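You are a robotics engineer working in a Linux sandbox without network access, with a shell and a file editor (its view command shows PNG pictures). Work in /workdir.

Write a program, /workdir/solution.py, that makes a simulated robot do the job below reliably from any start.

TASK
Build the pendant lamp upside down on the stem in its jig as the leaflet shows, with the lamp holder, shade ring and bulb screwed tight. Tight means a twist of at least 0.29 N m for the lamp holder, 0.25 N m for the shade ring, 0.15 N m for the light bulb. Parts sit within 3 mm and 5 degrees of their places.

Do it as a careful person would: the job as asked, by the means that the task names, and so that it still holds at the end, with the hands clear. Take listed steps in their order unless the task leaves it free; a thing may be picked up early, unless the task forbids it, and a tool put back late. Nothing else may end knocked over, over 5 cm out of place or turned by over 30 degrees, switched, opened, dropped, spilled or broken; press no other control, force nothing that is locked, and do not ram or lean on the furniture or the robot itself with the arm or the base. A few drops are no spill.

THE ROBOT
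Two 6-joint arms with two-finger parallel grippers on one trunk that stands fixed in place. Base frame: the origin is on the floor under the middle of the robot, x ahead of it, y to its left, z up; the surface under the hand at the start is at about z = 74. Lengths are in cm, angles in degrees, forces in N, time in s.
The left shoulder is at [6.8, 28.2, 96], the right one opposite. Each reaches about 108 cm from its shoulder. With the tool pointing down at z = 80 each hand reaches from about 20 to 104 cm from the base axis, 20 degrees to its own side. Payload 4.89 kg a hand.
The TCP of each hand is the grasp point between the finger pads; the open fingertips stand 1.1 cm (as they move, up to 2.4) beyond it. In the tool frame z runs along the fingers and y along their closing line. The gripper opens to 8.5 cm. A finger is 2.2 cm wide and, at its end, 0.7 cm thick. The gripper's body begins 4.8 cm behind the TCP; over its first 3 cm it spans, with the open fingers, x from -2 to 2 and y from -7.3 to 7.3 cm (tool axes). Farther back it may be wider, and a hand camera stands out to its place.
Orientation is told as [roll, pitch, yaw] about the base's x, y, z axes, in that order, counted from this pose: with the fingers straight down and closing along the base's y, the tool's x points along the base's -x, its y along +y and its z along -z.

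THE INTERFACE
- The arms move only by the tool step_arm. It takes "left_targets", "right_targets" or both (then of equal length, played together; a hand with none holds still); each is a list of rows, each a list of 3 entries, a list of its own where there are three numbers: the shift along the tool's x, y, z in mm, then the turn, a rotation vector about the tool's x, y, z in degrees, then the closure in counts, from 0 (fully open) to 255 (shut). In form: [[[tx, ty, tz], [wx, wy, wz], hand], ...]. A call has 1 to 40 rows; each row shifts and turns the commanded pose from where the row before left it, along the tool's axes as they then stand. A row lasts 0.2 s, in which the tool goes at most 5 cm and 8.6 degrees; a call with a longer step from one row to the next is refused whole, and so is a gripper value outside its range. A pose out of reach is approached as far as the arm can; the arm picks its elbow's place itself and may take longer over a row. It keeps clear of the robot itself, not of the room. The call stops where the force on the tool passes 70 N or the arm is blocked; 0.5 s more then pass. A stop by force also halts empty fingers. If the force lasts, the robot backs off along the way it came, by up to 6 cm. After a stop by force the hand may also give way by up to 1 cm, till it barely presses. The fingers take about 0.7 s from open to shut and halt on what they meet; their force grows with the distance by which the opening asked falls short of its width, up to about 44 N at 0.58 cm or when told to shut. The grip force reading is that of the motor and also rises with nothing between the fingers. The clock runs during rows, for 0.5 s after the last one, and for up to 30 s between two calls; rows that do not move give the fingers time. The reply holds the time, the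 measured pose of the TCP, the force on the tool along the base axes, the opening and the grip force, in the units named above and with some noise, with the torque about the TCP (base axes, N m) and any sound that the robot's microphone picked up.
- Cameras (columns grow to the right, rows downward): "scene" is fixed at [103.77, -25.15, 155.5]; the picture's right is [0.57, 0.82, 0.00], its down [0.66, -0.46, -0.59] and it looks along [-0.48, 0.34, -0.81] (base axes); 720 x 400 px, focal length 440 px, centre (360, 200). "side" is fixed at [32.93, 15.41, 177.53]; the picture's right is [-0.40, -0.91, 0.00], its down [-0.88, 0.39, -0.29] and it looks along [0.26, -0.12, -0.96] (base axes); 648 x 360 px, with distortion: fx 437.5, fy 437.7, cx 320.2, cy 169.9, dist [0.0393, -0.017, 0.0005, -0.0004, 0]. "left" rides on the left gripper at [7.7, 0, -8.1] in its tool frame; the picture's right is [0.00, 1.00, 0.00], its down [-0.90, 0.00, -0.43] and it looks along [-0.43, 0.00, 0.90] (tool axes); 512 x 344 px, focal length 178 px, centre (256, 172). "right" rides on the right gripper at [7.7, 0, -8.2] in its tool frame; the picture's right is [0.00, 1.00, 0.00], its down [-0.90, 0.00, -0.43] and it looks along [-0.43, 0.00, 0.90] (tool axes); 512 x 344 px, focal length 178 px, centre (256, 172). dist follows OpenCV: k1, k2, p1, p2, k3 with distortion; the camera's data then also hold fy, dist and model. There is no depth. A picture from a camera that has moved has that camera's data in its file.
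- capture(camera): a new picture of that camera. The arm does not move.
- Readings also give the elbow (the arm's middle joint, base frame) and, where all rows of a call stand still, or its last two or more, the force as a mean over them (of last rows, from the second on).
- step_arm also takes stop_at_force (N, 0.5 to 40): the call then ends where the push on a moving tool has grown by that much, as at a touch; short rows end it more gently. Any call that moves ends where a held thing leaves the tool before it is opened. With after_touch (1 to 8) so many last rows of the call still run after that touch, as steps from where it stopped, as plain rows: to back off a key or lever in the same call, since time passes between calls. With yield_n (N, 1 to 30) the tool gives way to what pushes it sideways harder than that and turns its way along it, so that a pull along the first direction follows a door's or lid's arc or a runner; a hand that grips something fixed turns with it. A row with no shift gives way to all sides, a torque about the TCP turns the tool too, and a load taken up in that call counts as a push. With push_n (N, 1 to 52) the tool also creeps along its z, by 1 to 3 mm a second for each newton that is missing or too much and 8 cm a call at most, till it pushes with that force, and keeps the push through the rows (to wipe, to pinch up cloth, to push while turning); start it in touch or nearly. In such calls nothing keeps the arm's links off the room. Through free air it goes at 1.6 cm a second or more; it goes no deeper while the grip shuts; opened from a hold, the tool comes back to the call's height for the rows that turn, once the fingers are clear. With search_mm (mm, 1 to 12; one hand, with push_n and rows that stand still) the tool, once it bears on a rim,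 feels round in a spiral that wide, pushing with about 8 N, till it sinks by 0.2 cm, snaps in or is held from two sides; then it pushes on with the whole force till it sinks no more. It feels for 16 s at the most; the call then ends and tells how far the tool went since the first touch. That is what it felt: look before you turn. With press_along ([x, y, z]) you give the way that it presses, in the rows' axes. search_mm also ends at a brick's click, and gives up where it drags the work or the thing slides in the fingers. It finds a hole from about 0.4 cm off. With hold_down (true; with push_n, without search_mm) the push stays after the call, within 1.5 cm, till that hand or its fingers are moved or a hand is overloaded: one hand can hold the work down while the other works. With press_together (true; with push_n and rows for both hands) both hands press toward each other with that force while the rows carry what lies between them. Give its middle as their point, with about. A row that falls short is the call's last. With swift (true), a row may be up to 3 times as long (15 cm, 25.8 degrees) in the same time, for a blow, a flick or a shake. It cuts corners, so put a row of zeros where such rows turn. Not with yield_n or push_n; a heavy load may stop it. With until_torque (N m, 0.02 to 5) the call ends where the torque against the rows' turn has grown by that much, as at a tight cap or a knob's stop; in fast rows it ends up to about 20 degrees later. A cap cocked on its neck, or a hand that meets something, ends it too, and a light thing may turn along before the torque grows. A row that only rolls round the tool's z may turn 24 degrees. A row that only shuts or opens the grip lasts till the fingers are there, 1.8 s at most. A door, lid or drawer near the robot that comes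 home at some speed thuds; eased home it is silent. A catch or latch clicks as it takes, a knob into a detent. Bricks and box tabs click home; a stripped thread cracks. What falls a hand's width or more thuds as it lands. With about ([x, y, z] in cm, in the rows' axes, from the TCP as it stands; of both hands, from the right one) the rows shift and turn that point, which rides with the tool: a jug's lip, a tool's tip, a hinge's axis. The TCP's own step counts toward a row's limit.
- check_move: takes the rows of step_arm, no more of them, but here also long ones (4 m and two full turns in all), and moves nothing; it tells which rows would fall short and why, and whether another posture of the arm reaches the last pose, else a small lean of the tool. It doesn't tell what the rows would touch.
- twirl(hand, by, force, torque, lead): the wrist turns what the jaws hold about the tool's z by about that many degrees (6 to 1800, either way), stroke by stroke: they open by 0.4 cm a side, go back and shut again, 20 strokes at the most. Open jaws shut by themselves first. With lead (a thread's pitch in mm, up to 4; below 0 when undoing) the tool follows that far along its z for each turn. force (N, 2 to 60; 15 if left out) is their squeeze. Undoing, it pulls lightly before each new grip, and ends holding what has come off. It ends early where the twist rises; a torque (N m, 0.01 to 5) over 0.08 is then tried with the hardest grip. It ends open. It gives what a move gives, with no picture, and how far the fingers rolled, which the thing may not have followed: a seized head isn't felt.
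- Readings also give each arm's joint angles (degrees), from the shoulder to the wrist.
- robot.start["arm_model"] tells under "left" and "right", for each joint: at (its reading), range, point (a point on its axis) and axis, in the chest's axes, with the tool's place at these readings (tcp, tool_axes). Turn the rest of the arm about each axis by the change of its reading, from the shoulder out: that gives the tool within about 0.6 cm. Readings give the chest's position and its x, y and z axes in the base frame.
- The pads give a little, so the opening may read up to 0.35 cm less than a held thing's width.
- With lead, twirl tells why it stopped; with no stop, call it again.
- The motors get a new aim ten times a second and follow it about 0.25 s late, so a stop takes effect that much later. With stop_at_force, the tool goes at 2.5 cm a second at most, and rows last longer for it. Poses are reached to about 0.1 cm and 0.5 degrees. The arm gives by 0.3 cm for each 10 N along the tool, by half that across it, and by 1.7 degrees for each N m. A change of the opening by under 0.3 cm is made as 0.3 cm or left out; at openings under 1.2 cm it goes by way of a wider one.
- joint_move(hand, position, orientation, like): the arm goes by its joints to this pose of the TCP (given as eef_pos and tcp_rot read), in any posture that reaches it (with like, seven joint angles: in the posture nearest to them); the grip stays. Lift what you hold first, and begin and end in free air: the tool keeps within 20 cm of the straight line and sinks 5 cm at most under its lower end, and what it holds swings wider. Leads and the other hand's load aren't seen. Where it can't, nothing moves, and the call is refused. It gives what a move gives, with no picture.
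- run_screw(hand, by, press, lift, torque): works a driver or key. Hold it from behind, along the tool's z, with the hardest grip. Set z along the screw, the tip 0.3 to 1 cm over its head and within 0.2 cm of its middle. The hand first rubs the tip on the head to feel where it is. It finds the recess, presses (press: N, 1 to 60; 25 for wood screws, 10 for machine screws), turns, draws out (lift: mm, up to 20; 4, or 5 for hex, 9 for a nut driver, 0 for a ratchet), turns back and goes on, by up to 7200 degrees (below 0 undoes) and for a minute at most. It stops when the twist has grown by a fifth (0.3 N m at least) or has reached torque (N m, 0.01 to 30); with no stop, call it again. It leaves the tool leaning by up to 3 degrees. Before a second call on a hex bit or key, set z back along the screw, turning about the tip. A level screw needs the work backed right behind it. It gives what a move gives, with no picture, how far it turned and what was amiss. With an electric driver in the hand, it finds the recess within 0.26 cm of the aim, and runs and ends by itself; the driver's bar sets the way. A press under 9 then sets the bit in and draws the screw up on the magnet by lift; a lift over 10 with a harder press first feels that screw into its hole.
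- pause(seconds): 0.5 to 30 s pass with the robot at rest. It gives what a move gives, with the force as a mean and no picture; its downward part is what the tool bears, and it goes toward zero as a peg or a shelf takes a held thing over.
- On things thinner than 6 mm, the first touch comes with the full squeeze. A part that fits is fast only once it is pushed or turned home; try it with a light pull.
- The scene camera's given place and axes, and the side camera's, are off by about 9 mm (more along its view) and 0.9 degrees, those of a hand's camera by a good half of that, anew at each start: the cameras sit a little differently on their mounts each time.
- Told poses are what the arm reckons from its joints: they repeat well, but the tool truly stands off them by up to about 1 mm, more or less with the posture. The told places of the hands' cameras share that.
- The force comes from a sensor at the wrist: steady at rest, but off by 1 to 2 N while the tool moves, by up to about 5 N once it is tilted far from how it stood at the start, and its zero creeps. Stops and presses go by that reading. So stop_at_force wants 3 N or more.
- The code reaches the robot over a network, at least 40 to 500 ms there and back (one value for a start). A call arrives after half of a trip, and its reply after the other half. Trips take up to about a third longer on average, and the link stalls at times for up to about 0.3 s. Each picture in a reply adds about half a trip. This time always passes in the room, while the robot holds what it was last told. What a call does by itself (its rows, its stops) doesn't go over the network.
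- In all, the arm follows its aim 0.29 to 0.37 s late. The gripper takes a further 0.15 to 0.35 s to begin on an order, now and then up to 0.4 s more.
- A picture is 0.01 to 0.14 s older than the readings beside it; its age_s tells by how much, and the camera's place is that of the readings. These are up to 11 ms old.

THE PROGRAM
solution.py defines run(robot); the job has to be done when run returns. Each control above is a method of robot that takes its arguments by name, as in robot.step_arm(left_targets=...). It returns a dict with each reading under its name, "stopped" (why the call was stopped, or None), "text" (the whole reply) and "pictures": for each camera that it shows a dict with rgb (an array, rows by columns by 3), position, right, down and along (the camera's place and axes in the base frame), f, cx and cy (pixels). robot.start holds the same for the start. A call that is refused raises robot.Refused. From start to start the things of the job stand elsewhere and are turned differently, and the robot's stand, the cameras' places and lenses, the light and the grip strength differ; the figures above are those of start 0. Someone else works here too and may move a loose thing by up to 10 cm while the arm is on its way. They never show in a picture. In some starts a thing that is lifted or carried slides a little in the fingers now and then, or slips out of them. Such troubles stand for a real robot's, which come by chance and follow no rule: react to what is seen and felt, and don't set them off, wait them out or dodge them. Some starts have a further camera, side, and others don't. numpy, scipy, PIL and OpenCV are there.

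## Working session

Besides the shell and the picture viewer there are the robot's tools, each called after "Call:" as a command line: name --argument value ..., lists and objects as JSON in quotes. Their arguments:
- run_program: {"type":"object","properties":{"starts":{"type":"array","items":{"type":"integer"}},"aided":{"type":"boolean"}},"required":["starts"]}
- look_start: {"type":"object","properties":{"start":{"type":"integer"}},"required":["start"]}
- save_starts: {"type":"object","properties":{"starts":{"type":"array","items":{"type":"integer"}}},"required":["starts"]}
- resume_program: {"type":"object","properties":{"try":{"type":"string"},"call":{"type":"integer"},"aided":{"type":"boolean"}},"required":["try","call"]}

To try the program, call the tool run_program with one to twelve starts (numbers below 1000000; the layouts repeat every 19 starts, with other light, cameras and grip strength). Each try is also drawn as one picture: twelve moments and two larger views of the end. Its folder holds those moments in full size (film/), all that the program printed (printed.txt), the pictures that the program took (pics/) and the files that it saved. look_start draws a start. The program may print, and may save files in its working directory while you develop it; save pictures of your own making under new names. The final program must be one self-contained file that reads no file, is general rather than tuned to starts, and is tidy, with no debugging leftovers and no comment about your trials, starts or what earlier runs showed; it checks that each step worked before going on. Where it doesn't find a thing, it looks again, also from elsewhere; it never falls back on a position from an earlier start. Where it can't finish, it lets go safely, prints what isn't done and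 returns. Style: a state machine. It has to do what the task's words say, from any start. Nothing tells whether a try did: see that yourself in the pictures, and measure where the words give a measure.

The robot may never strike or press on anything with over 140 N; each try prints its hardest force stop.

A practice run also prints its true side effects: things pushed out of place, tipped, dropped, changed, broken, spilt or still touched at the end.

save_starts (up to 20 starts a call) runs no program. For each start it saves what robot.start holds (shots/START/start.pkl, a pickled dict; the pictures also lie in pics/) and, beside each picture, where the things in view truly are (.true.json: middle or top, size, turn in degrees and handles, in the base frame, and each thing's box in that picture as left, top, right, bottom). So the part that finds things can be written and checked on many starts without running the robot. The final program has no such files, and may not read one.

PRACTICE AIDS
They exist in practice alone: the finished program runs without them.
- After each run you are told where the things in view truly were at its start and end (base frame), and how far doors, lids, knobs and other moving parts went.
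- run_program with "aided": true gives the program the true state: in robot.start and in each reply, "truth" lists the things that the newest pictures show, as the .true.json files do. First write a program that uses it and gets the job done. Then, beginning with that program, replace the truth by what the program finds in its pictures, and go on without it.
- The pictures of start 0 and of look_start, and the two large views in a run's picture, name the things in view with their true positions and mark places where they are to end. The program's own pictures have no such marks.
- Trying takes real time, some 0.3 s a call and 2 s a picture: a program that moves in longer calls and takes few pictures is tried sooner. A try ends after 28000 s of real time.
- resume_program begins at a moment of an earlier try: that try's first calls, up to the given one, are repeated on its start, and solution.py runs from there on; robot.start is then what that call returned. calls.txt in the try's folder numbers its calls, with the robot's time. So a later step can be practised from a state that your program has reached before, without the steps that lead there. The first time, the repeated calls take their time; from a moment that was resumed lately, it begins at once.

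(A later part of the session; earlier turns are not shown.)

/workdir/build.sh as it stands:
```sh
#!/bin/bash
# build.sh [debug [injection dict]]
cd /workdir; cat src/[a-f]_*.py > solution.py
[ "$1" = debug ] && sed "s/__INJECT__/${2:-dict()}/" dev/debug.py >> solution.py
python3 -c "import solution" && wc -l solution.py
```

View /workdir/runs/031_start3012/film.png

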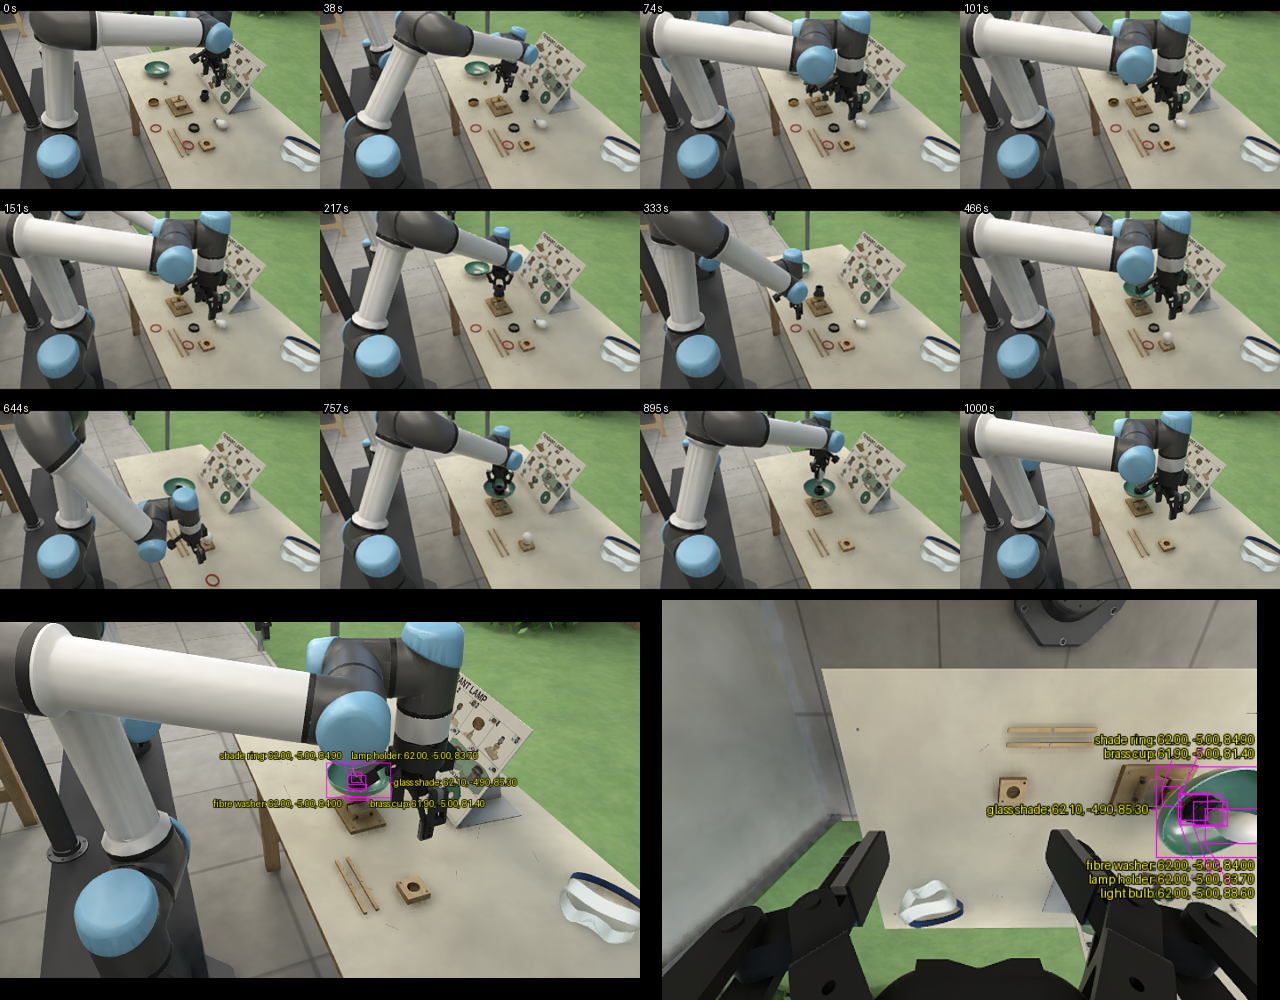

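View /workdir/runs/031_start3004/film.png

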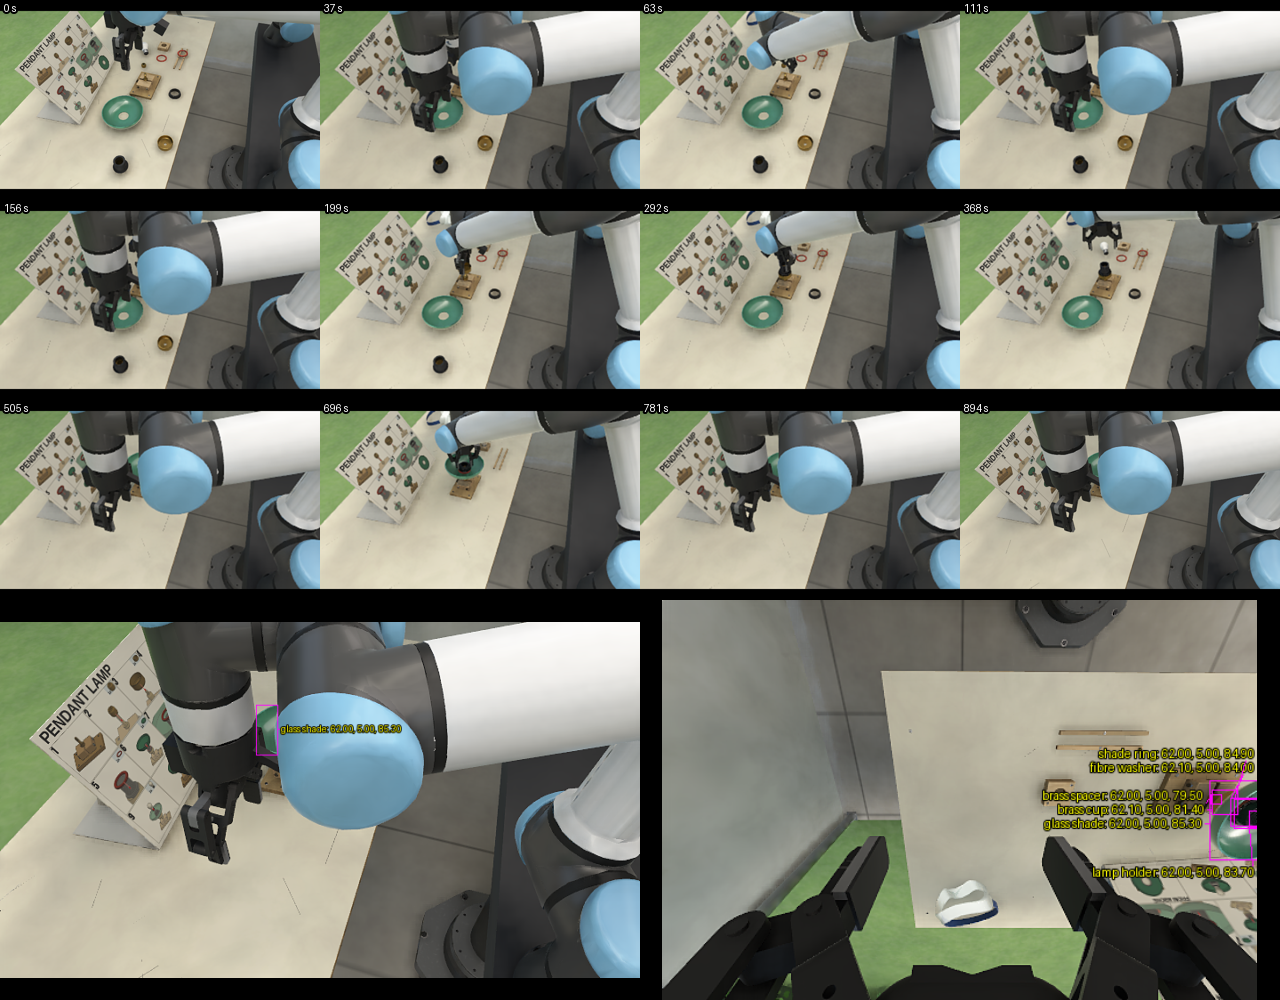

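```bash
cd /workdir && cp solution.py solution_clean_v4.py && rm -rf src_v4 && cp -r src src_v4 && ./build.sh debug
```

```text
1618 solution.py
```

Call:
run_program --starts '[3004,3012]' --aided true

```text
start 3004: the program ran to its end; ended at 877 s after 444 calls; force stops 0; side effects: none; picture: runs/032_start3004/film.png
truly, at the start (base frame, cm): brass spacer middle [67.5, -7.2, 74.9], turned 71.0 degrees; brass cup middle [44.7, 31.7, 75.0], turned 86.0 degrees; fibre washer middle [61.1, -16.0, 74.2], turned -91.0 degrees; fibre washer middle [51.5, -22.1, 75.0], turned -96.0 degrees; glass shade middle [64.8, 24.1, 75.8], turned 163.0 degrees; lamp holder middle [56.4, 45.3, 77.0], turned 152.0 degrees; shade ring middle [48.0, 6.3, 74.7], turned -86.0 degrees; light bulb middle [71.2, -19.0, 75.9], turned 120.0 degrees
truly, at the end (base frame, cm): brass spacer middle [62.0, 5.0, 79.5], turned 68.0 degrees; brass cup middle [62.1, 5.0, 81.4], turned 86.0 degrees; fibre washer middle [62.0, 5.0, 83.3], turned -99.0 degrees; fibre washer middle [62.0, 5.0, 84.0], turned -135.0 degrees; glass shade middle [61.9, 5.0, 85.3], turned 151.0 degrees; lamp holder middle [62.0, 5.0, 83.7], turned -86.0 degrees; shade ring middle [62.0, 5.0, 84.9], turned 23.0 degrees; light bulb middle [62.0, 5.0, 88.6], turned -64.0 degrees
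The lamp holder is tight at 0.55 N m.
MOUNT: the washer has slipped out of the fingers
The shade ring is tight at 0.45 N m.
The bulb is tight at 0.25 N m.
The lamp is built.

start 3012: the program ran to its end; ended at 841 s after 386 calls; force stops 0; side effects: none; picture: runs/032_start3012/film.png
truly, at the start (base frame, cm): brass spacer middle [63.1, 17.6, 74.9], turned 171.0 degrees; brass cup middle [50.2, 1.9, 75.0], turned -83.0 degrees; fibre washer middle [45.1, -16.4, 74.2], turned -96.0 degrees; fibre washer middle [54.9, -32.0, 74.7], turned -91.0 degrees; glass shade middle [63.2, 32.9, 75.8], turned -4.0 degrees; lamp holder middle [77.4, -5.0, 77.0], turned 162.0 degrees; shade ring middle [62.2, -23.1, 74.7], turned 135.0 degrees; light bulb middle [74.8, -25.7, 75.9], turned 39.0 degrees
truly, at the end (base frame, cm): brass spacer middle [62.0, -5.0, 79.5], turned 171.0 degrees; brass cup middle [62.0, -5.0, 81.4], turned -83.0 degrees; fibre washer middle [62.1, -5.0, 83.3], turned -106.0 degrees; fibre washer middle [62.0, -4.9, 84.0], turned -102.0 degrees; glass shade middle [62.0, -4.9, 85.3], turned -10.0 degrees; lamp holder middle [62.0, -5.0, 83.7], turned -75.0 degrees; shade ring middle [62.0, -5.0, 84.9], turned -119.0 degrees; light bulb middle [62.0, -5.0, 88.6], turned -83.0 degrees
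The lamp holder is tight at 0.46 N m.
The shade ring is tight at 0.43 N m.
The bulb is tight at 0.27 N m.
The lamp is built.
```

```bash
cd /workdir && ./build.sh && cmp solution.py solution_clean_v4.py && echo restored; for s in 3004 3012; do echo "=== $s"; awk '/step 5\)/{p=1} /step 6\)/{p=0} p' runs/032_start$s/log.txt | cut -c1-190 | head -42; done
```

```text
1517 solution.py
restored
=== 3004
== choose (call 244, 464s, step 5)
   #245 468s l n14  [51.82, 45.94, 108.08] [-0.2, 0.1, 0.1] F[-0.5, -0.6, -0.7] T[0.08, -0.09, 0.01] g8.52/0  
   #246 470s l n2  [52.01, 45.99, 107.97] [0.2, 0.3, 0.1] F[-0.2, -0.9, -0.1] T[0.12, -0.04, 0.02] g8.52/0  
   ERRAND right washer mid [ 51.51 -22.    75.01] axis [ 0.01 -0.01  1.  ] tilt 0.8 m0.93 MOUNT yaw -60 lean 1 slant 0 width 5.5 open 7.7 cost 0.00/0.60
== pick (call 247, 470s, step 5)
   #248 473s r n15  [51.78, -21.94, 85.87] [0.2, 1.1, -60.2] F[0.1, 0.1, 1.4] T[-0.01, 0.01, 0.0] g8.48/0  
   #249 474s r n2  [51.63, -22.1, 85.79] [-0.4, 0.7, -60.2] F[0.5, 0.5, 0.9] T[-0.1, 0.05, -0.01] g8.48/0  
   #250 475s r n1  [51.63, -22.1, 85.79] [-0.4, 0.7, -60.2] F[1.0, 0.3, 0.7] T[-0.07, 0.13, -0.01] g8.48/0  
   LOOK 46
   REALIGN washer mid [ 51.54 -22.    75.05] axis [-0.03 -0.    1.  ] tilt 1.6 m0.93  ERR [0.04 0.1  0.05] truetilt 0 grasp 0.6
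   #252 477s r n1  [51.63, -22.1, 85.79] [-0.4, 0.7, -59.7] F[0.5, 0.5, 0.8] T[-0.1, 0.05, -0.01] g7.68/0  
   #253 478s r n4  [51.41, -22.02, 79.83] [1.0, -0.8, -59.7] F[0.3, 0.2, 0.7] T[-0.03, 0.05, 0.0] g7.68/0  
   LOOK 47
   REALIGN washer mid [ 51.53 -22.01  75.11] axis [-0.   -0.01  1.  ] tilt 0.6 m0.93  ERR [0.03 0.09 0.11] truetilt 0 grasp 0.6
   #255 480s r n1  [51.41, -22.01, 79.83] [1.0, -0.7, -59.7] F[0.4, 0.2, 0.5] T[-0.03, 0.07, 0.0] g7.68/0  
   #256 481s r n2  [51.43, -22.05, 78.82] [0.5, 0.0, -59.7] F[0.1, 0.0, 0.8] T[-0.01, 0.02, 0.0] g7.68/0  
   #257 483s r n7 {'stop_at_force': 6} [51.43, -22.06, 76.82] [0.5, 0.0, -59.7] F[0.3, 0.0, 0.9] T[-0.01, 0.04, 0.0] g7.68/0  
   #258 485s r n1  [51.47, -22.04, 76.84] [0.5, 0.0, -59.7] F[0.1, 0.5, 0.4] T[-0.08, 0.01, 0.02] g5.44/26  
   #259 487s r n5 {'stop_at_force': 12} [51.47, -22.05, 79.26] [0.5, 0.0, -59.7] F[0.6, 0.1, 0.6] T[-0.02, 0.07, 0.0] g5.44/26  
   LOOK 48
   LOAD [-0.02 -0.    1.73] moved [-0. -0. -0.] 0.1  ERR [-0.01  0.04  0.13] truetilt 0
== mount (call 260, 487s, step 5)
   #262 491s r n30  [55.84, -10.73, 84.77] [0.2, -0.1, -59.7] F[0.3, 0.2, 0.7] T[-0.03, 0.05, -0.03] g3.80/2 STOP stopped in row 13 (right hand): the held thing left the tool; the commanded 
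>>> MOUNT: the washer has slipped out of the fingers
== recover (call 262, 491s, step 5)
   #263 492s r n1  [55.85, -10.74, 84.78] [0.2, -0.1, -59.7] F[0.6, 0.1, 0.4] T[-0.02, 0.08, -0.03] g5.12/0  
== survey (call 263, 492s, step 5)
   #264 497s r n19  [55.03, -12.02, 108.01] [0.3, -0.1, 24.9] F[0.7, -0.2, 0.5] T[0.03, 0.09, -0.01] g5.12/0  
   #265 498s r n1  [55.03, -12.02, 108.01] [0.3, -0.1, 24.9] F[0.3, -0.4, 0.5] T[0.05, 0.03, 0.0] g8.52/0  
   LOOK 49
   #267 501s r n10  [54.98, -36.08, 107.96] [0.0, -0.1, 25.0] F[-0.3, 0.3, 0.3] T[-0.05, -0.04, -0.01] g8.52/0  
   #268 502s r n1  [54.98, -36.06, 107.96] [0.0, -0.1, 25.0] F[-0.2, -0.1, 0.4] T[0.0, -0.02, 0.0] g8.52/0  
   LOOK 50
   #270 504s r n7  [51.99, -46.04, 107.93] [-0.2, -0.1, 0.0] F[-0.4, 0.3, 0.8] T[-0.05, -0.05, -0.01] g8.52/0  
   #271 506s l n7  [55.0, 35.94, 107.92] [0.3, 0.4, -24.7] F[0.1, 0.0, -0.1] T[-0.01, 0.02, 0.01] g8.52/0  
   #272 507s l n1  [55.0, 35.96, 107.93] [0.2, 0.4, -24.7] F[-0.3, -0.2, -0.2] T[0.02, -0.05, 0.03] g8.52/0  
   LOOK 51
   #274 510s l n10  [55.0, 11.9, 107.81] [0.3, 0.4, -24.7] F[0.1, 0.1, -0.2] T[-0.04, -0.01, 0.02] g8.52/0  
   #275 511s l n2  [55.05, 12.07, 108.02] [-0.1, 0.1, -25.2] F[-0.1, -0.3, -0.3] T[0.03, -0.03, 0.01] g8.52/0  
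   #276 512s l n1  [55.05, 12.07, 108.02] [-0.1, 0.1, -25.2] F[-0.2, -0.6, -0.4] T[0.06, -0.05, 0.01] g8.52/0  
   LOOK 52
== search (call 277, 512s, step 5)
=== 3012
== choose (call 236, 488s, step 5)
   #237 494s l n16  [51.95, 45.93, 108.23] [0.1, -0.1, 0.0] F[-0.1, 0.8, 0.3] T[-0.12, -0.02, -0.01] g8.51/0  
   #238 495s l n2  [52.08, 45.97, 108.01] [0.1, -0.1, 0.0] F[-0.4, 0.7, 1.0] T[-0.11, -0.04, -0.01] g8.51/0  
   ERRAND right washer mid [ 54.88 -32.08  74.25] axis [ 0. -0.  1.] tilt 0.0 m0.74 MOUNT yaw 0 lean 0 slant 0 width 5.5 open 7.7 cost 0.00/2.08
== pick (call 239, 495s, step 5)
   #240 499s r n12  [54.88, -32.17, 84.92] [-0.2, 0.2, -0.2] F[0.8, 1.5, -0.4] T[-0.2, 0.1, 0.01] g8.51/0  
   #241 500s r n1  [54.87, -32.18, 84.94] [-0.2, 0.2, -0.2] F[0.5, 1.3, -0.3] T[-0.16, 0.07, 0.01] g8.51/0  
   LOOK 46
   REALIGN washer mid [ 54.91 -32.02  74.25] axis [ 0. -0.  1.] tilt 0.0 m0.74  ERR [ 0.01 -0.02 -0.45] truetilt 11 grasp 2.0
   #243 502s r n1  [54.87, -32.18, 84.93] [-0.2, 0.2, -0.2] F[0.7, 1.5, -0.4] T[-0.2, 0.09, 0.01] g7.72/0  
   #244 504s r n5  [54.88, -32.18, 78.93] [-0.2, 0.2, -0.2] F[0.5, 1.7, 0.6] T[-0.21, 0.07, 0.01] g7.72/0  
   #245 505s r n2  [54.96, -31.97, 79.03] [-0.2, 0.2, -0.2] F[0.3, 1.6, -0.5] T[-0.22, 0.04, 0.01] g7.72/0  
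   LOOK 47
   REALIGN washer mid [ 54.96 -32.    74.65] axis [0.17 0.   0.99] tilt 9.8 m0.74  ERR [ 0.06  0.   -0.05] truetilt 11 grasp 1.1
   #247 507s r n1  [54.96, -31.98, 79.03] [-0.2, 0.2, -0.2] F[0.2, 1.6, -0.5] T[-0.21, 0.03, 0.0] g7.72/0  
   #248 508s r n3  [55.58, -31.96, 78.42] [0.0, 9.8, -0.2] F[0.9, 2.0, -0.4] T[-0.27, 0.11, 0.06] g7.72/0  
   #249 511s r n7 {'stop_at_force': 6} [55.25, -31.94, 76.36] [0.0, 9.8, -0.2] F[0.2, 1.4, -0.3] T[-0.17, 0.02, 0.04] g7.72/0  
   #250 513s r n1  [55.24, -31.94, 76.37] [0.0, 9.8, -0.2] F[0.3, 1.6, -0.2] T[-0.19, 0.03, 0.05] g5.47/29  
   #251 515s r n5 {'stop_at_force': 12} [55.24, -31.93, 78.87] [0.0, 9.8, -0.2] F[0.5, 1.7, -0.4] T[-0.23, 0.06, 0.04] g5.47/29  
   LOOK 48
   LOAD [-0.01 -0.    1.74] moved [-0.  0. -0.] 0.0  ERR [ 0.06 -0.03 -0.05] truetilt 11
== mount (call 252, 515s, step 5)
   #254 523s r n29  [62.0, -4.95, 90.71] [0.3, -0.1, -0.2] F[0.4, 0.7, -0.3] T[-0.08, 0.05, 0.0] g5.47/29  
   LOOK 49
   LOAD [-0.02  0.    1.74] moved [-0.  0. -0.] 0.1  ERR [ 0.12 -0.04 -0.03] truetilt 2
   #257 526s r n2  [61.99, -4.95, 90.7] [-0.2, 0.1, -0.2] F[0.6, 0.8, -0.3] T[-0.09, 0.07, 0.0] g5.47/29  
   #258 528s r n3  [62.03, -4.96, 89.19] [-0.2, 0.1, -0.2] F[0.6, 1.3, -0.4] T[-0.17, 0.08, 0.01] g5.47/29  
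   #259 534s r n28 {'stop_at_force': 4} [62.08, -4.89, 85.84] [-0.2, 0.1, -0.2] F[0.4, 1.1, 1.0] T[-0.11, 0.05, 0.01] g5.47/28 STOP 
   LETGO height 9.84 seat 9.78
   #260 535s r n1  [62.07, -4.89, 85.85] [-0.2, 0.1, -0.2] F[0.6, 0.8, 0.2] T[-0.1, 0.09, 0.01] g6.80/0  
   #261 538s r n7  [62.05, -4.92, 94.85] [-0.2, 0.1, -0.2] F[0.1, 0.9, -0.7] T[-0.12, 0.0, -0.01] g6.80/0  
== inspect (call 261, 538s, step 5)
   #262 540s r n1  [62.05, -4.91, 94.85] [-0.2, 0.1, -0.2] F[0.7, 0.5, -0.6] T[-0.06, 0.09, -0.01] g8.48/0  
   LOOK 50
   BORNE True 1 washer mid [62.03 -4.87 84.05] axis [ 0. -0.  1.] tilt 0.1 m0.91 moved [-0.    0.09  0.  ]  ERR [ 0.03 -0.06  0.05] truetilt 0
>>> The washer is in its place.
```

```bash
cd /workdir && cmp solution.py solution_clean_v4.py && cmp solution.py runs/031_start3012/solution.py && echo "clean version in place" && grep -cE "truth|pickle|open\(|_INJECT" solution.py; ls runs | tail -4
```

```text
clean version in place
0
031_start3011
031_start3012
032_start3004
032_start3012
```

Call:
run_program --starts '[40013,40014,40015,40016,40017,40018,40019,40020,40021,40022,40023,40024]'

```text
start 40013: the program ran to its end; ended at 838 s after 412 calls; force stops 0; side effects: none; picture: runs/033_start40013/film.png
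truly, at the start (base frame, cm): brass spacer middle [59.7, 18.2, 74.9], turned -35.0 degrees; brass cup middle [48.6, -8.9, 75.0], turned 126.0 degrees; fibre washer middle [51.4, -20.0, 75.0], turned -94.0 degrees; fibre washer middle [50.9, -29.0, 75.0], turned -91.0 degrees; glass shade middle [52.1, 39.9, 75.8], turned -48.0 degrees; lamp holder middle [65.7, 11.5, 77.0], turned -94.0 degrees; shade ring middle [51.0, 13.7, 74.7], turned -122.0 degrees; light bulb middle [66.0, -16.4, 75.9], turned 24.0 degrees; pendant leaflet middle [86.8, 12.1, 87.3], turned -83.0 degrees
truly, at the end (base frame, cm): brass spacer middle [62.0, 0.0, 79.5], turned -35.0 degrees; brass cup middle [62.0, 0.0, 81.4], turned 126.0 degrees; fibre washer middle [61.9, 0.0, 83.3], turned -103.0 degrees; fibre washer middle [62.0, 0.0, 84.0], turned -100.0 degrees; glass shade middle [61.9, -0.1, 85.3], turned -61.0 degrees; lamp holder middle [62.0, 0.0, 83.7], turned 28.0 degrees; shade ring middle [62.0, 0.0, 84.9], turned -15.0 degrees; light bulb middle [62.0, 0.0, 88.6], turned 145.0 degrees
The spacer is in its place.
The cup is in its place.
The lamp holder is tight at 0.54 N m.
The lamp holder is in its place.
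The washer is in its place.
The shade is in its place.
The washer is in its place.
The shade ring is tight at 0.43 N m.
The shade ring is in its place.
The bulb is tight at 0.24 N m.
The bulb is in its place.
The lamp is built.

start 40014: the program ran to its end; ended at 1051 s after 561 calls; force stops 0; side effects: none; picture: runs/033_start40014/film.png
truly, at the start (base frame, cm): brass spacer middle [71.5, -2.9, 74.9], turned -50.0 degrees; brass cup middle [48.0, 8.7, 75.0], turned -126.0 degrees; fibre washer middle [44.9, -5.4, 74.2], turned -90.0 degrees; fibre washer middle [62.2, -17.1, 74.2], turned -97.0 degrees; glass shade middle [68.4, 25.4, 75.8], turned 113.0 degrees; lamp holder middle [48.7, 22.6, 77.0], turned -176.0 degrees; shade ring middle [72.9, -20.0, 74.7], turned 126.0 degrees; light bulb middle [52.3, -7.3, 75.9], turned 115.0 degrees
truly, at the end (base frame, cm): brass spacer middle [62.1, 5.0, 79.5], turned -42.0 degrees; brass cup middle [62.0, 5.0, 81.4], turned -127.0 degrees; fibre washer middle [62.0, 5.0, 83.3], turned -105.0 degrees; fibre washer middle [62.1, 5.0, 84.0], turned -106.0 degrees; glass shade middle [61.9, 5.1, 85.3], turned 104.0 degrees; lamp holder middle [62.0, 5.0, 83.7], turned -53.0 degrees; shade ring middle [62.0, 5.0, 84.9], turned -122.0 degrees; light bulb middle [62.0, 5.0, 88.6], turned -63.0 degrees
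PICK: the spacer is no longer where it was
PICK: the spacer has slipped out of the fingers
The spacer is in its place.
The cup is in its place.
The lamp holder is tight at 0.45 N m.
The lamp holder is in its place.
The washer is in its place.
The shade is in its place.
The washer is in its place.
The shade ring is tight at 0.42 N m.
The shade ring is in its place.
The bulb is tight at 0.24 N m.
The bulb is in its place.
The lamp is built.

start 40015: the program ran to its end; ended at 773 s after 387 calls; force stops 0; side effects: none; picture: runs/033_start40015/film.png
truly, at the start (base frame, cm): brass spacer middle [71.9, -10.5, 74.9], turned 73.0 degrees; brass cup middle [74.8, 3.3, 75.0], turned -166.0 degrees; fibre washer middle [47.4, -16.8, 74.2], turned -80.0 degrees; fibre washer middle [45.0, -32.2, 74.2], turned -90.0 degrees; glass shade middle [66.3, 29.8, 75.8], turned -8.0 degrees; lamp holder middle [49.7, 5.1, 77.0], turned -96.0 degrees; shade ring middle [70.1, -25.3, 74.7], turned 131.0 degrees; light bulb middle [60.8, -39.8, 75.9], turned 54.0 degrees; pendant leaflet middle [90.9, 3.6, 87.3], turned -93.0 degrees
truly, at the end (base frame, cm): brass spacer middle [62.1, -5.0, 79.5], turned 68.0 degrees; brass cup middle [62.0, -4.9, 81.4], turned -166.0 degrees; fibre washer middle [62.0, -5.0, 83.3], turned -86.0 degrees; fibre washer middle [62.1, -5.1, 84.0], turned -99.0 degrees; glass shade middle [62.0, -5.0, 85.3], turned -12.0 degrees; lamp holder middle [62.0, -5.0, 83.7], turned 23.0 degrees; shade ring middle [62.0, -5.0, 84.9], turned -121.0 degrees; light bulb middle [62.0, -5.0, 88.6], turned 148.0 degrees
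The spacer is in its place.
The cup is in its place.
The lamp holder is tight at 0.59 N m.
The lamp holder is in its place.
The washer is in its place.
The shade is in its place.
The washer is in its place.
The shade ring is tight at 0.40 N m.
The shade ring is in its place.
The bulb is tight at 0.26 N m.
The bulb is in its place.
The lamp is built.

start 40016: the program ran to its end; ended at 817 s after 406 calls; force stops 0; side effects: none; picture: runs/033_start40016/film.png
truly, at the start (base frame, cm): brass spacer middle [67.6, -7.2, 74.9], turned 71.0 degrees; brass cup middle [44.7, 31.8, 75.0], turned 86.0 degrees; fibre washer middle [61.1, -15.9, 74.2], turned -91.0 degrees; fibre washer middle [51.5, -22.1, 75.0], turned -96.0 degrees; glass shade middle [64.8, 24.2, 75.8], turned 163.0 degrees; lamp holder middle [56.4, 45.4, 77.0], turned 152.0 degrees; shade ring middle [48.0, 6.4, 74.7], turned -86.0 degrees; light bulb middle [71.2, -19.0, 75.9], turned 120.0 degrees; safety goggles middle [97.1, -43.9, 77.7], turned -65.0 degrees; pendant leaflet middle [91.0, 13.5, 87.3], turned -85.0 degrees
truly, at the end (base frame, cm): brass spacer middle [62.0, 5.1, 79.5], turned 69.0 degrees; brass cup middle [62.0, 5.0, 81.4], turned 86.0 degrees; fibre washer middle [62.0, 5.0, 83.3], turned -99.0 degrees; fibre washer middle [62.0, 5.0, 84.0], turned -107.0 degrees; glass shade middle [61.8, 4.9, 85.3], turned 152.0 degrees; lamp holder middle [62.0, 5.0, 83.7], turned -86.0 degrees; shade ring middle [62.0, 5.0, 84.9], turned 9.0 degrees; light bulb middle [62.0, 5.0, 88.6], turned -63.0 degrees
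The spacer is in its place.
The cup is in its place.
The lamp holder is tight at 0.62 N m.
The lamp holder is in its place.
The washer is in its place.
The shade is in its place.
The washer is in its place.
The shade ring is tight at 0.42 N m.
The shade ring is in its place.
The bulb is tight at 0.25 N m.
The bulb is in its place.
The lamp is built.

start 40017: the program ran to its end; ended at 997 s after 406 calls; force stops 0; side effects: none; picture: runs/033_start40017/film.png
truly, at the start (base frame, cm): brass spacer middle [73.6, -14.0, 74.9], turned -161.0 degrees; brass cup middle [65.3, 18.2, 75.0], turned -28.0 degrees; fibre washer middle [53.2, -16.8, 74.2], turned -109.0 degrees; fibre washer middle [61.3, -26.8, 74.2], turned -85.0 degrees; glass shade middle [64.1, 42.6, 75.8], turned -163.0 degrees; lamp holder middle [57.0, 7.9, 77.0], turned 73.0 degrees; shade ring middle [49.6, -45.9, 74.7], turned -1.0 degrees; light bulb middle [48.1, -6.7, 75.9], turned 165.0 degrees; safety goggles middle [97.1, -53.9, 77.7], turned -65.0 degrees
truly, at the end (base frame, cm): brass spacer middle [62.0, -5.0, 79.5], turned -159.0 degrees; brass cup middle [62.0, -5.0, 81.4], turned -29.0 degrees; fibre washer middle [62.0, -4.9, 83.3], turned -118.0 degrees; fibre washer middle [62.0, -4.9, 84.0], turned -96.0 degrees; glass shade middle [62.0, -5.0, 85.3], turned -170.0 degrees; lamp holder middle [62.0, -5.0, 83.7], turned -164.0 degrees; shade ring middle [62.0, -5.0, 84.9], turned 106.0 degrees; light bulb middle [62.0, -5.0, 88.6], turned -44.0 degrees
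The spacer is in its place.
The cup is in its place.
The lamp holder is tight at 0.49 N m.
The lamp holder is in its place.
The washer is in its place.
The shade is in its place.
The washer is in its place.
The shade ring is tight at 0.42 N m.
The shade ring is in its place.
The bulb is tight at 0.24 N m.
The bulb is in its place.
The lamp is built.

start 40018: the program ran to its end; ended at 946 s after 402 calls; force stops 0; side effects: none; picture: runs/033_start40018/film.png
truly, at the start (base frame, cm): brass spacer middle [60.5, 39.5, 74.9], turned 101.0 degrees; brass cup middle [48.2, 2.8, 75.0], turned -19.0 degrees; fibre washer middle [60.8, -18.6, 74.2], turned -102.0 degrees; fibre washer middle [53.5, -29.7, 74.9], turned -94.0 degrees; glass shade middle [63.9, 21.8, 75.8], turned 59.0 degrees; lamp holder middle [46.3, 21.7, 77.0], turned 22.0 degrees; shade ring middle [45.0, -9.2, 74.7], turned 44.0 degrees; light bulb middle [70.2, -38.9, 75.9], turned 29.0 degrees
truly, at the end (base frame, cm): brass spacer middle [62.0, 0.0, 79.5], turned 102.0 degrees; brass cup middle [62.0, 0.0, 81.4], turned -19.0 degrees; fibre washer middle [62.1, 0.0, 83.3], turned -111.0 degrees; fibre washer middle [62.1, 0.0, 84.0], turned -106.0 degrees; glass shade middle [62.0, -0.1, 85.3], turned 47.0 degrees; lamp holder middle [62.0, 0.0, 83.7], turned 143.0 degrees; shade ring middle [62.0, 0.0, 84.9], turned 151.0 degrees; light bulb middle [62.0, 0.0, 88.6], turned 135.0 degrees
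The spacer is in its place.
The cup is in its place.
The lamp holder is tight at 0.63 N m.
The lamp holder is in its place.
The washer is in its place.
The shade is in its place.
The washer is in its place.
The shade ring is tight at 0.51 N m.
The shade ring is in its place.
The bulb is tight at 0.24 N m.
The bulb is in its place.
The lamp is built.

start 40019: the program ran to its end; ended at 857 s after 408 calls; force stops 0; side effects: none; picture: runs/033_start40019/film.png
truly, at the start (base frame, cm): brass spacer middle [49.2, 28.7, 74.9], turned -162.0 degrees; brass cup middle [47.8, -14.5, 75.0], turned -114.0 degrees; fibre washer middle [64.4, -20.2, 74.2], turned -103.0 degrees; fibre washer middle [52.0, -37.5, 74.8], turned -85.0 degrees; glass shade middle [49.5, 7.0, 75.8], turned -49.0 degrees; lamp holder middle [71.2, 8.4, 77.0], turned 99.0 degrees; shade ring middle [44.0, -31.7, 74.7], turned -20.0 degrees; light bulb middle [72.9, -30.0, 75.9], turned 52.0 degrees
truly, at the end (base frame, cm): brass spacer middle [62.0, -5.0, 79.5], turned -157.0 degrees; brass cup middle [62.0, -5.0, 81.4], turned -113.0 degrees; fibre washer middle [62.0, -5.0, 83.3], turned -112.0 degrees; fibre washer middle [62.1, -4.9, 84.0], turned -101.0 degrees; glass shade middle [62.0, -5.1, 85.3], turned -61.0 degrees; lamp holder middle [62.0, -5.0, 83.7], turned -147.0 degrees; shade ring middle [62.0, -5.0, 84.9], turned 87.0 degrees; light bulb middle [62.0, -5.0, 88.6], turned -94.0 degrees
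The spacer is in its place.
The cup is in its place.
The lamp holder is tight at 0.48 N m.
The lamp holder is in its place.
The washer is in its place.
The shade is in its place.
The washer is in its place.
The shade ring is tight at 0.46 N m.
The shade ring is in its place.
The bulb is tight at 0.27 N m.
The bulb is in its place.
The lamp is built.

start 40020: the program ran to its end; ended at 1068 s after 497 calls; force stops 0; side effects: none; picture: runs/033_start40020/film.png
truly, at the start (base frame, cm): brass spacer middle [51.1, -4.9, 74.9], turned -65.0 degrees; brass cup middle [43.7, 27.3, 75.0], turned 66.0 degrees; fibre washer middle [56.4, -20.3, 74.2], turned -87.0 degrees; fibre washer middle [51.8, -27.7, 75.0], turned -88.0 degrees; glass shade middle [66.8, 33.5, 75.8], turned -70.0 degrees; lamp holder middle [47.1, 38.1, 77.0], turned 157.0 degrees; shade ring middle [73.5, 5.5, 74.7], turned -113.0 degrees; light bulb middle [58.7, 14.4, 75.9], turned -164.0 degrees; pendant leaflet middle [91.4, 9.4, 87.3], turned -96.0 degrees
truly, at the end (base frame, cm): brass spacer middle [62.0, 0.0, 79.5], turned -52.0 degrees; brass cup middle [62.0, 0.0, 81.4], turned 67.0 degrees; fibre washer middle [62.0, 0.1, 83.3], turned -95.0 degrees; fibre washer middle [62.1, 0.0, 84.0], turned -98.0 degrees; glass shade middle [61.9, -0.1, 85.3], turned -83.0 degrees; lamp holder middle [62.0, 0.0, 83.7], turned -75.0 degrees; shade ring middle [62.0, 0.0, 84.9], turned -75.0 degrees; light bulb middle [62.0, 0.0, 88.6], turned -94.0 degrees
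PICK: the spacer is no longer where it was
The spacer is in its place.
The cup is in its place.
MOUNT: the lamp holder has slipped out of the fingers
The lamp holder is tight at 0.46 N m.
The lamp holder is in its place.
The washer is in its place.
The shade is in its place.
The washer is in its place.
The shade ring is tight at 0.39 N m.
The shade ring is in its place.
The bulb is tight at 0.24 N m.
The bulb is in its place.
The lamp is built.

start 40021: the program ran to its end; ended at 867 s after 407 calls; force stops 0; side effects: none; picture: runs/033_start40021/film.png
truly, at the start (base frame, cm): brass spacer middle [54.6, -16.9, 74.9], turned -111.0 degrees; brass cup middle [50.2, -9.0, 75.0], turned -146.0 degrees; fibre washer middle [51.4, -24.6, 75.0], turned -91.0 degrees; fibre washer middle [53.3, -38.5, 74.7], turned -66.0 degrees; glass shade middle [66.6, 16.2, 75.8], turned -144.0 degrees; lamp holder middle [53.4, 33.8, 77.0], turned 103.0 degrees; shade ring middle [62.1, -21.0, 74.7], turned 74.0 degrees; light bulb middle [75.4, -18.4, 75.9], turned -20.0 degrees
truly, at the end (base frame, cm): brass spacer middle [62.0, -5.0, 79.5], turned -111.0 degrees; brass cup middle [62.0, -4.9, 81.4], turned -146.0 degrees; fibre washer middle [62.0, -4.9, 83.3], turned -100.0 degrees; fibre washer middle [62.1, -4.9, 84.0], turned -83.0 degrees; glass shade middle [62.0, -5.1, 85.3], turned -156.0 degrees; lamp holder middle [62.0, -5.0, 83.7], turned -136.0 degrees; shade ring middle [62.0, -5.0, 84.9], turned -180.0 degrees; light bulb middle [62.0, -5.0, 88.6], turned -13.0 degrees
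The spacer is in its place.
The cup is in its place.
The lamp holder is tight at 0.51 N m.
The lamp holder is in its place.
The washer is in its place.
The shade is in its place.
The washer is in its place.
The shade ring is tight at 0.42 N m.
The shade ring is in its place.
The bulb is tight at 0.24 N m.
The bulb is in its place.
The lamp is built.

start 40022: the program ran to its end; ended at 826 s after 392 calls; force stops 0; side effects: none; picture: runs/033_start40022/film.png
truly, at the start (base frame, cm): brass spacer middle [50.5, -22.3, 74.9], turned 126.0 degrees; brass cup middle [46.4, 0.9, 75.0], turned -135.0 degrees; fibre washer middle [60.3, -37.8, 74.2], turned -72.0 degrees; fibre washer middle [51.5, -40.2, 75.0], turned -86.0 degrees; glass shade middle [64.7, 23.4, 75.8], turned 152.0 degrees; lamp holder middle [48.4, 23.5, 77.0], turned -5.0 degrees; shade ring middle [47.6, -10.1, 74.7], turned 105.0 degrees; light bulb middle [74.1, -25.9, 75.9], turned 21.0 degrees
truly, at the end (base frame, cm): brass spacer middle [62.0, -15.1, 79.5], turned 123.0 degrees; brass cup middle [62.0, -15.0, 81.4], turned -136.0 degrees; fibre washer middle [62.0, -15.0, 83.3], turned -79.0 degrees; fibre washer middle [62.0, -14.9, 84.0], turned -90.0 degrees; glass shade middle [62.1, -15.1, 85.3], turned 146.0 degrees; lamp holder middle [62.0, -15.0, 83.7], turned 117.0 degrees; shade ring middle [62.0, -15.0, 84.9], turned -147.0 degrees; light bulb middle [62.0, -15.0, 88.6], turned 138.0 degrees
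The spacer is in its place.
The cup is in its place.
The lamp holder is tight at 0.66 N m.
The lamp holder is in its place.
The washer is in its place.
The shade is in its place.
The washer is in its place.
The shade ring is tight at 0.39 N m.
The shade ring is in its place.
The bulb is tight at 0.24 N m.
The bulb is in its place.
The lamp is built.

start 40023: the program ran to its end; ended at 788 s after 395 calls; force stops 0; side effects: none; picture: runs/033_start40023/film.png
truly, at the start (base frame, cm): brass spacer middle [61.2, 24.6, 74.9], turned -145.0 degrees; brass cup middle [50.7, 14.3, 75.0], turned -5.0 degrees; fibre washer middle [49.3, -6.8, 74.2], turned -58.0 degrees; fibre washer middle [52.0, -25.9, 74.9], turned -83.0 degrees; glass shade middle [59.3, 42.7, 75.8], turned 28.0 degrees; lamp holder middle [72.9, 4.4, 77.0], turned 171.0 degrees; shade ring middle [42.9, -21.2, 74.7], turned -148.0 degrees; light bulb middle [78.2, -29.0, 75.9], turned -3.0 degrees; pendant leaflet middle [88.1, 0.0, 87.3], turned -91.0 degrees
truly, at the end (base frame, cm): brass spacer middle [62.1, 5.0, 79.5], turned -157.0 degrees; brass cup middle [62.0, 5.0, 81.4], turned -6.0 degrees; fibre washer middle [62.0, 5.0, 83.3], turned -67.0 degrees; fibre washer middle [62.0, 5.1, 84.0], turned -90.0 degrees; glass shade middle [62.0, 4.9, 85.3], turned 16.0 degrees; lamp holder middle [62.0, 5.0, 83.7], turned -68.0 degrees; shade ring middle [62.0, 5.0, 84.9], turned -42.0 degrees; light bulb middle [62.0, 5.0, 88.6], turned -84.0 degrees
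The spacer is in its place.
The cup is in its place.
The lamp holder is tight at 0.61 N m.
The lamp holder is in its place.
The washer is in its place.
The shade is in its place.
The washer is in its place.
The shade ring is tight at 0.45 N m.
The shade ring is in its place.
The bulb is tight at 0.24 N m.
The bulb is in its place.
The lamp is built.

start 40024: the program ran to its end; ended at 925 s after 440 calls; force stops 0; side effects: none; picture: runs/033_start40024/film.png
truly, at the start (base frame, cm): brass spacer middle [63.1, 17.6, 74.9], turned 171.0 degrees; brass cup middle [50.2, 1.9, 75.0], turned -83.0 degrees; fibre washer middle [45.1, -16.4, 74.2], turned -96.0 degrees; fibre washer middle [54.9, -32.0, 74.7], turned -91.0 degrees; glass shade middle [63.2, 32.9, 75.8], turned -4.0 degrees; lamp holder middle [77.3, -5.0, 77.0], turned 162.0 degrees; shade ring middle [62.2, -23.1, 74.7], turned 135.0 degrees; light bulb middle [74.8, -25.7, 75.9], turned 39.0 degrees
truly, at the end (base frame, cm): brass spacer middle [62.0, -4.9, 79.5], turned 170.0 degrees; brass cup middle [62.0, -5.0, 81.4], turned -83.0 degrees; fibre washer middle [62.0, -5.0, 83.3], turned -106.0 degrees; fibre washer middle [62.0, -4.9, 84.0], turned -102.0 degrees; glass shade middle [62.1, -5.1, 85.3], turned -9.0 degrees; lamp holder middle [62.0, -5.0, 83.7], turned -75.0 degrees; shade ring middle [62.0, -5.0, 84.9], turned -118.0 degrees; light bulb middle [62.0, -5.0, 88.6], turned -88.0 degrees
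The spacer is in its place.
The cup is in its place.
The lamp holder is tight at 0.54 N m.
The lamp holder is in its place.
The washer is in its place.
The shade is in its place.
MOUNT: there is no room to put the washer in its place
The washer is in its place.
The shade ring is tight at 0.42 N m.
The shade ring is in its place.
The bulb is tight at 0.28 N m.
The bulb is in its place.
The lamp is built.
```

```bash
cd /workdir && ls runs/033_start40024/pics | grep png | tr '\n' ' ' | cut -c600-1500; echo; ls runs/033_start40024/film; python3 - <<'E'
import cv2,numpy as np,glob
t=[]
for s in range(40013,40025):
    im=cv2.imread(f'runs/033_start{s}/film.png')[600:1000]
    im=cv2.resize(im,(640,200),interpolation=cv2.INTER_AREA); cv2.putText(im,str(s),(2,12),0,0.45,(255,255,255),1); t.append(im)
cv2.imwrite('v/ends.png',np.vstack([np.hstack(t[i:i+2]) for i in range(0,12,2)]))
E
```

```text
_right.png 255_right.png 261_left.png 264_left.png 271_left.png 274_left.png 285_left.png 290_right.png 293_right.png 300_right.png 303_right.png 311_right.png 314_right.png 319_left.png 322_left.png 328_right.png 332_right.png 337_right.png 341_right.png 344_right.png 350_right.png 354_right.png 364_right.png 368_right.png 371_right.png 378_right.png 381_right.png 433_right.png 438_right.png 441_right.png 447_right.png 450_right.png 491_right.png 

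00_0s.png
01_38s.png
02_60s.png
03_109s.png
04_161s.png
05_205s.png
06_298s.png
07_371s.png
08_516s.png
09_722s.png
10_803s.png
11_925s.png
```

View /workdir/v/ends.png

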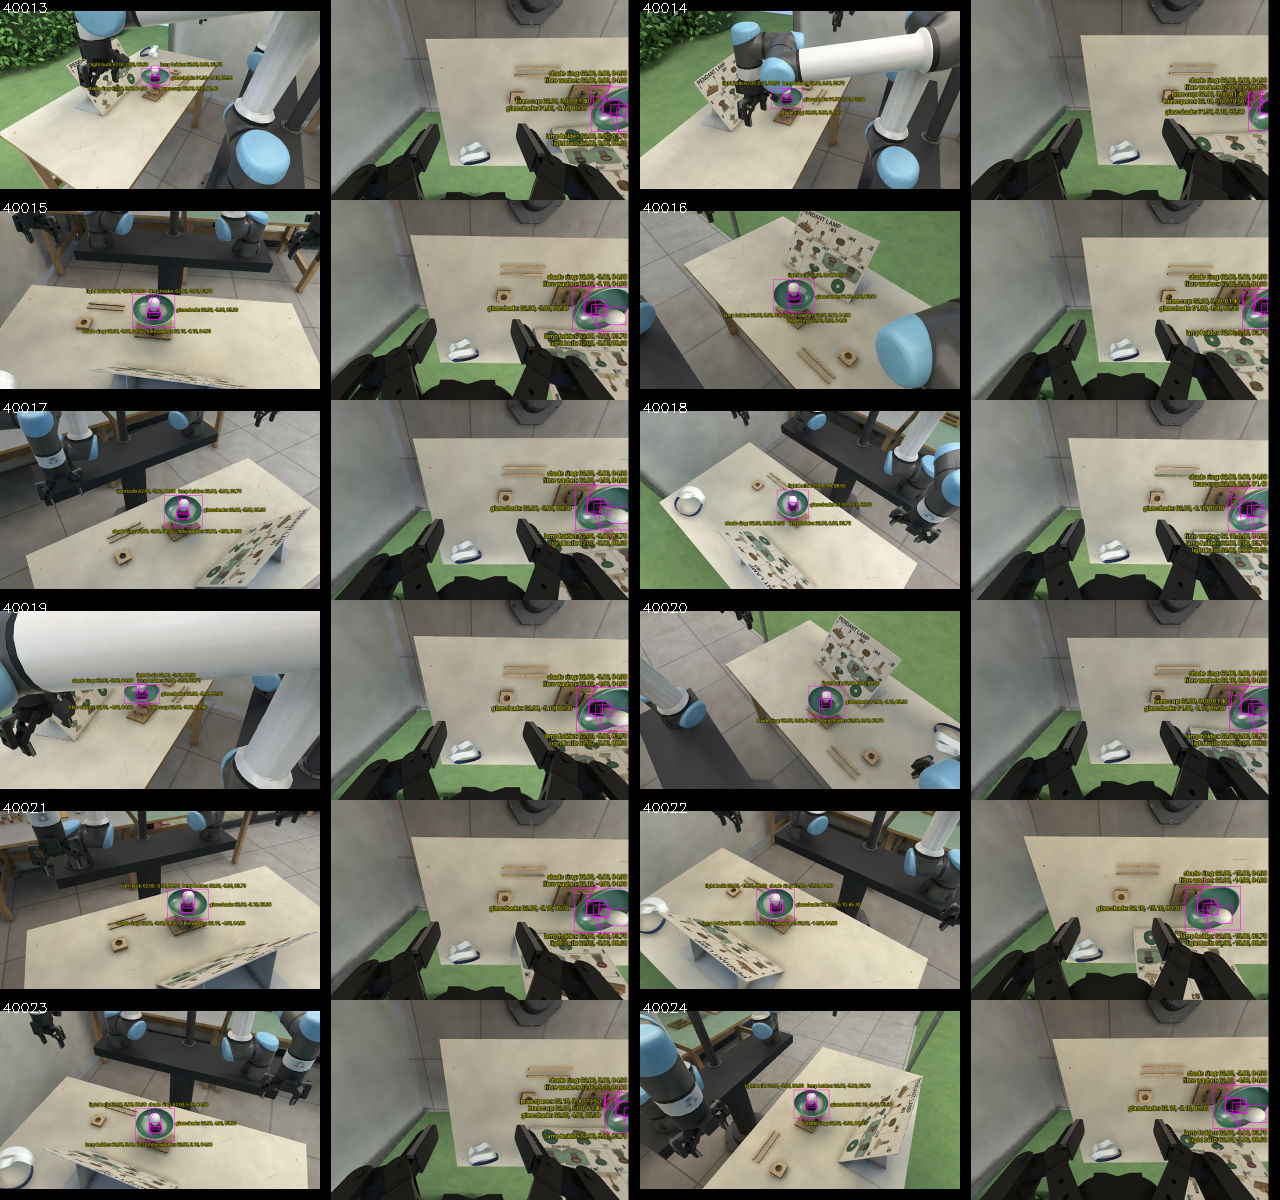

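```bash
cd /workdir && sed -n 286,320p runs/033_start40024/calls.txt | tr '\n' ';'; python3 - <<'E'
import cv2,numpy as np
t=[]
for n in ('290','293','300','303','344','350'):
    im=cv2.imread(f'runs/033_start40024/pics/{n}_right.png')[100:330,141:371]
    im=cv2.resize(im,(400,400),interpolation=cv2.INTER_CUBIC); cv2.putText(im,n,(4,20),0,0.7,(255,0,0),2); t.append(im)
cv2.imwrite('v/w40024.png',np.vstack([np.hstack(t[:3]),np.hstack(t[3:])]))
E
```

```text
286 566.7 s check_move;287 572.2 s step_arm;288 573.2 s step_arm;289 573.4 s capture;290 573.7 s check_move;291 579.2 s step_arm;292 580.2 s step_arm;293 580.4 s capture;294 586.1 s check_move;295 591.4 s step_arm;296 592.4 s step_arm;297 592.6 s capture;298 594.4 s step_arm;299 596.0 s step_arm;300 596.2 s capture;301 597.7 s step_arm;302 599.1 s step_arm;303 601.3 s step_arm;304 603.6 s step_arm;305 605.4 s step_arm;306 605.5 s capture;307 606.6 s check_move;308 615.3 s step_arm;309 615.5 s capture;310 616.5 s check_move;311 617.8 s step_arm;312 619.2 s step_arm;313 620.4 s step_arm;314 621.6 s step_arm;315 627.6 s step_arm;316 629.2 s step_arm;317 631.4 s step_arm;318 633.0 s step_arm;319 633.2 s capture;320 636.5 s check_move;
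```

View /workdir/v/w40024.png

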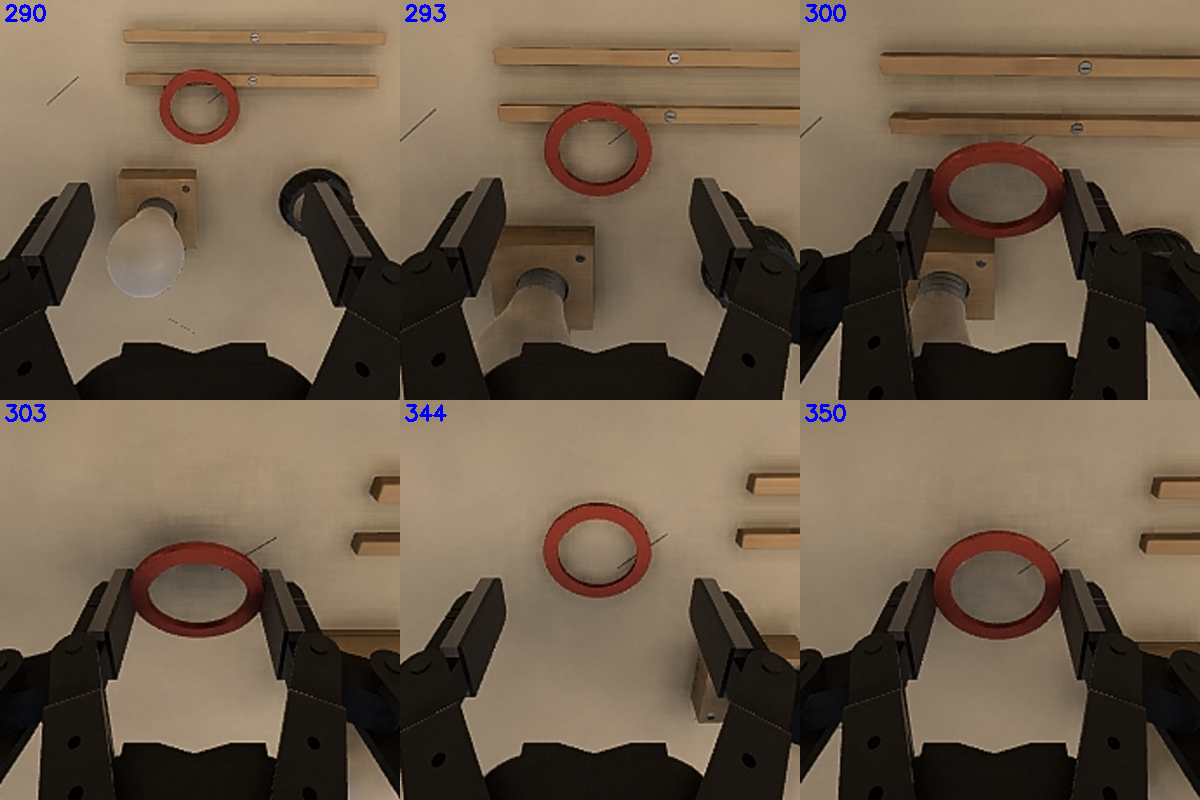

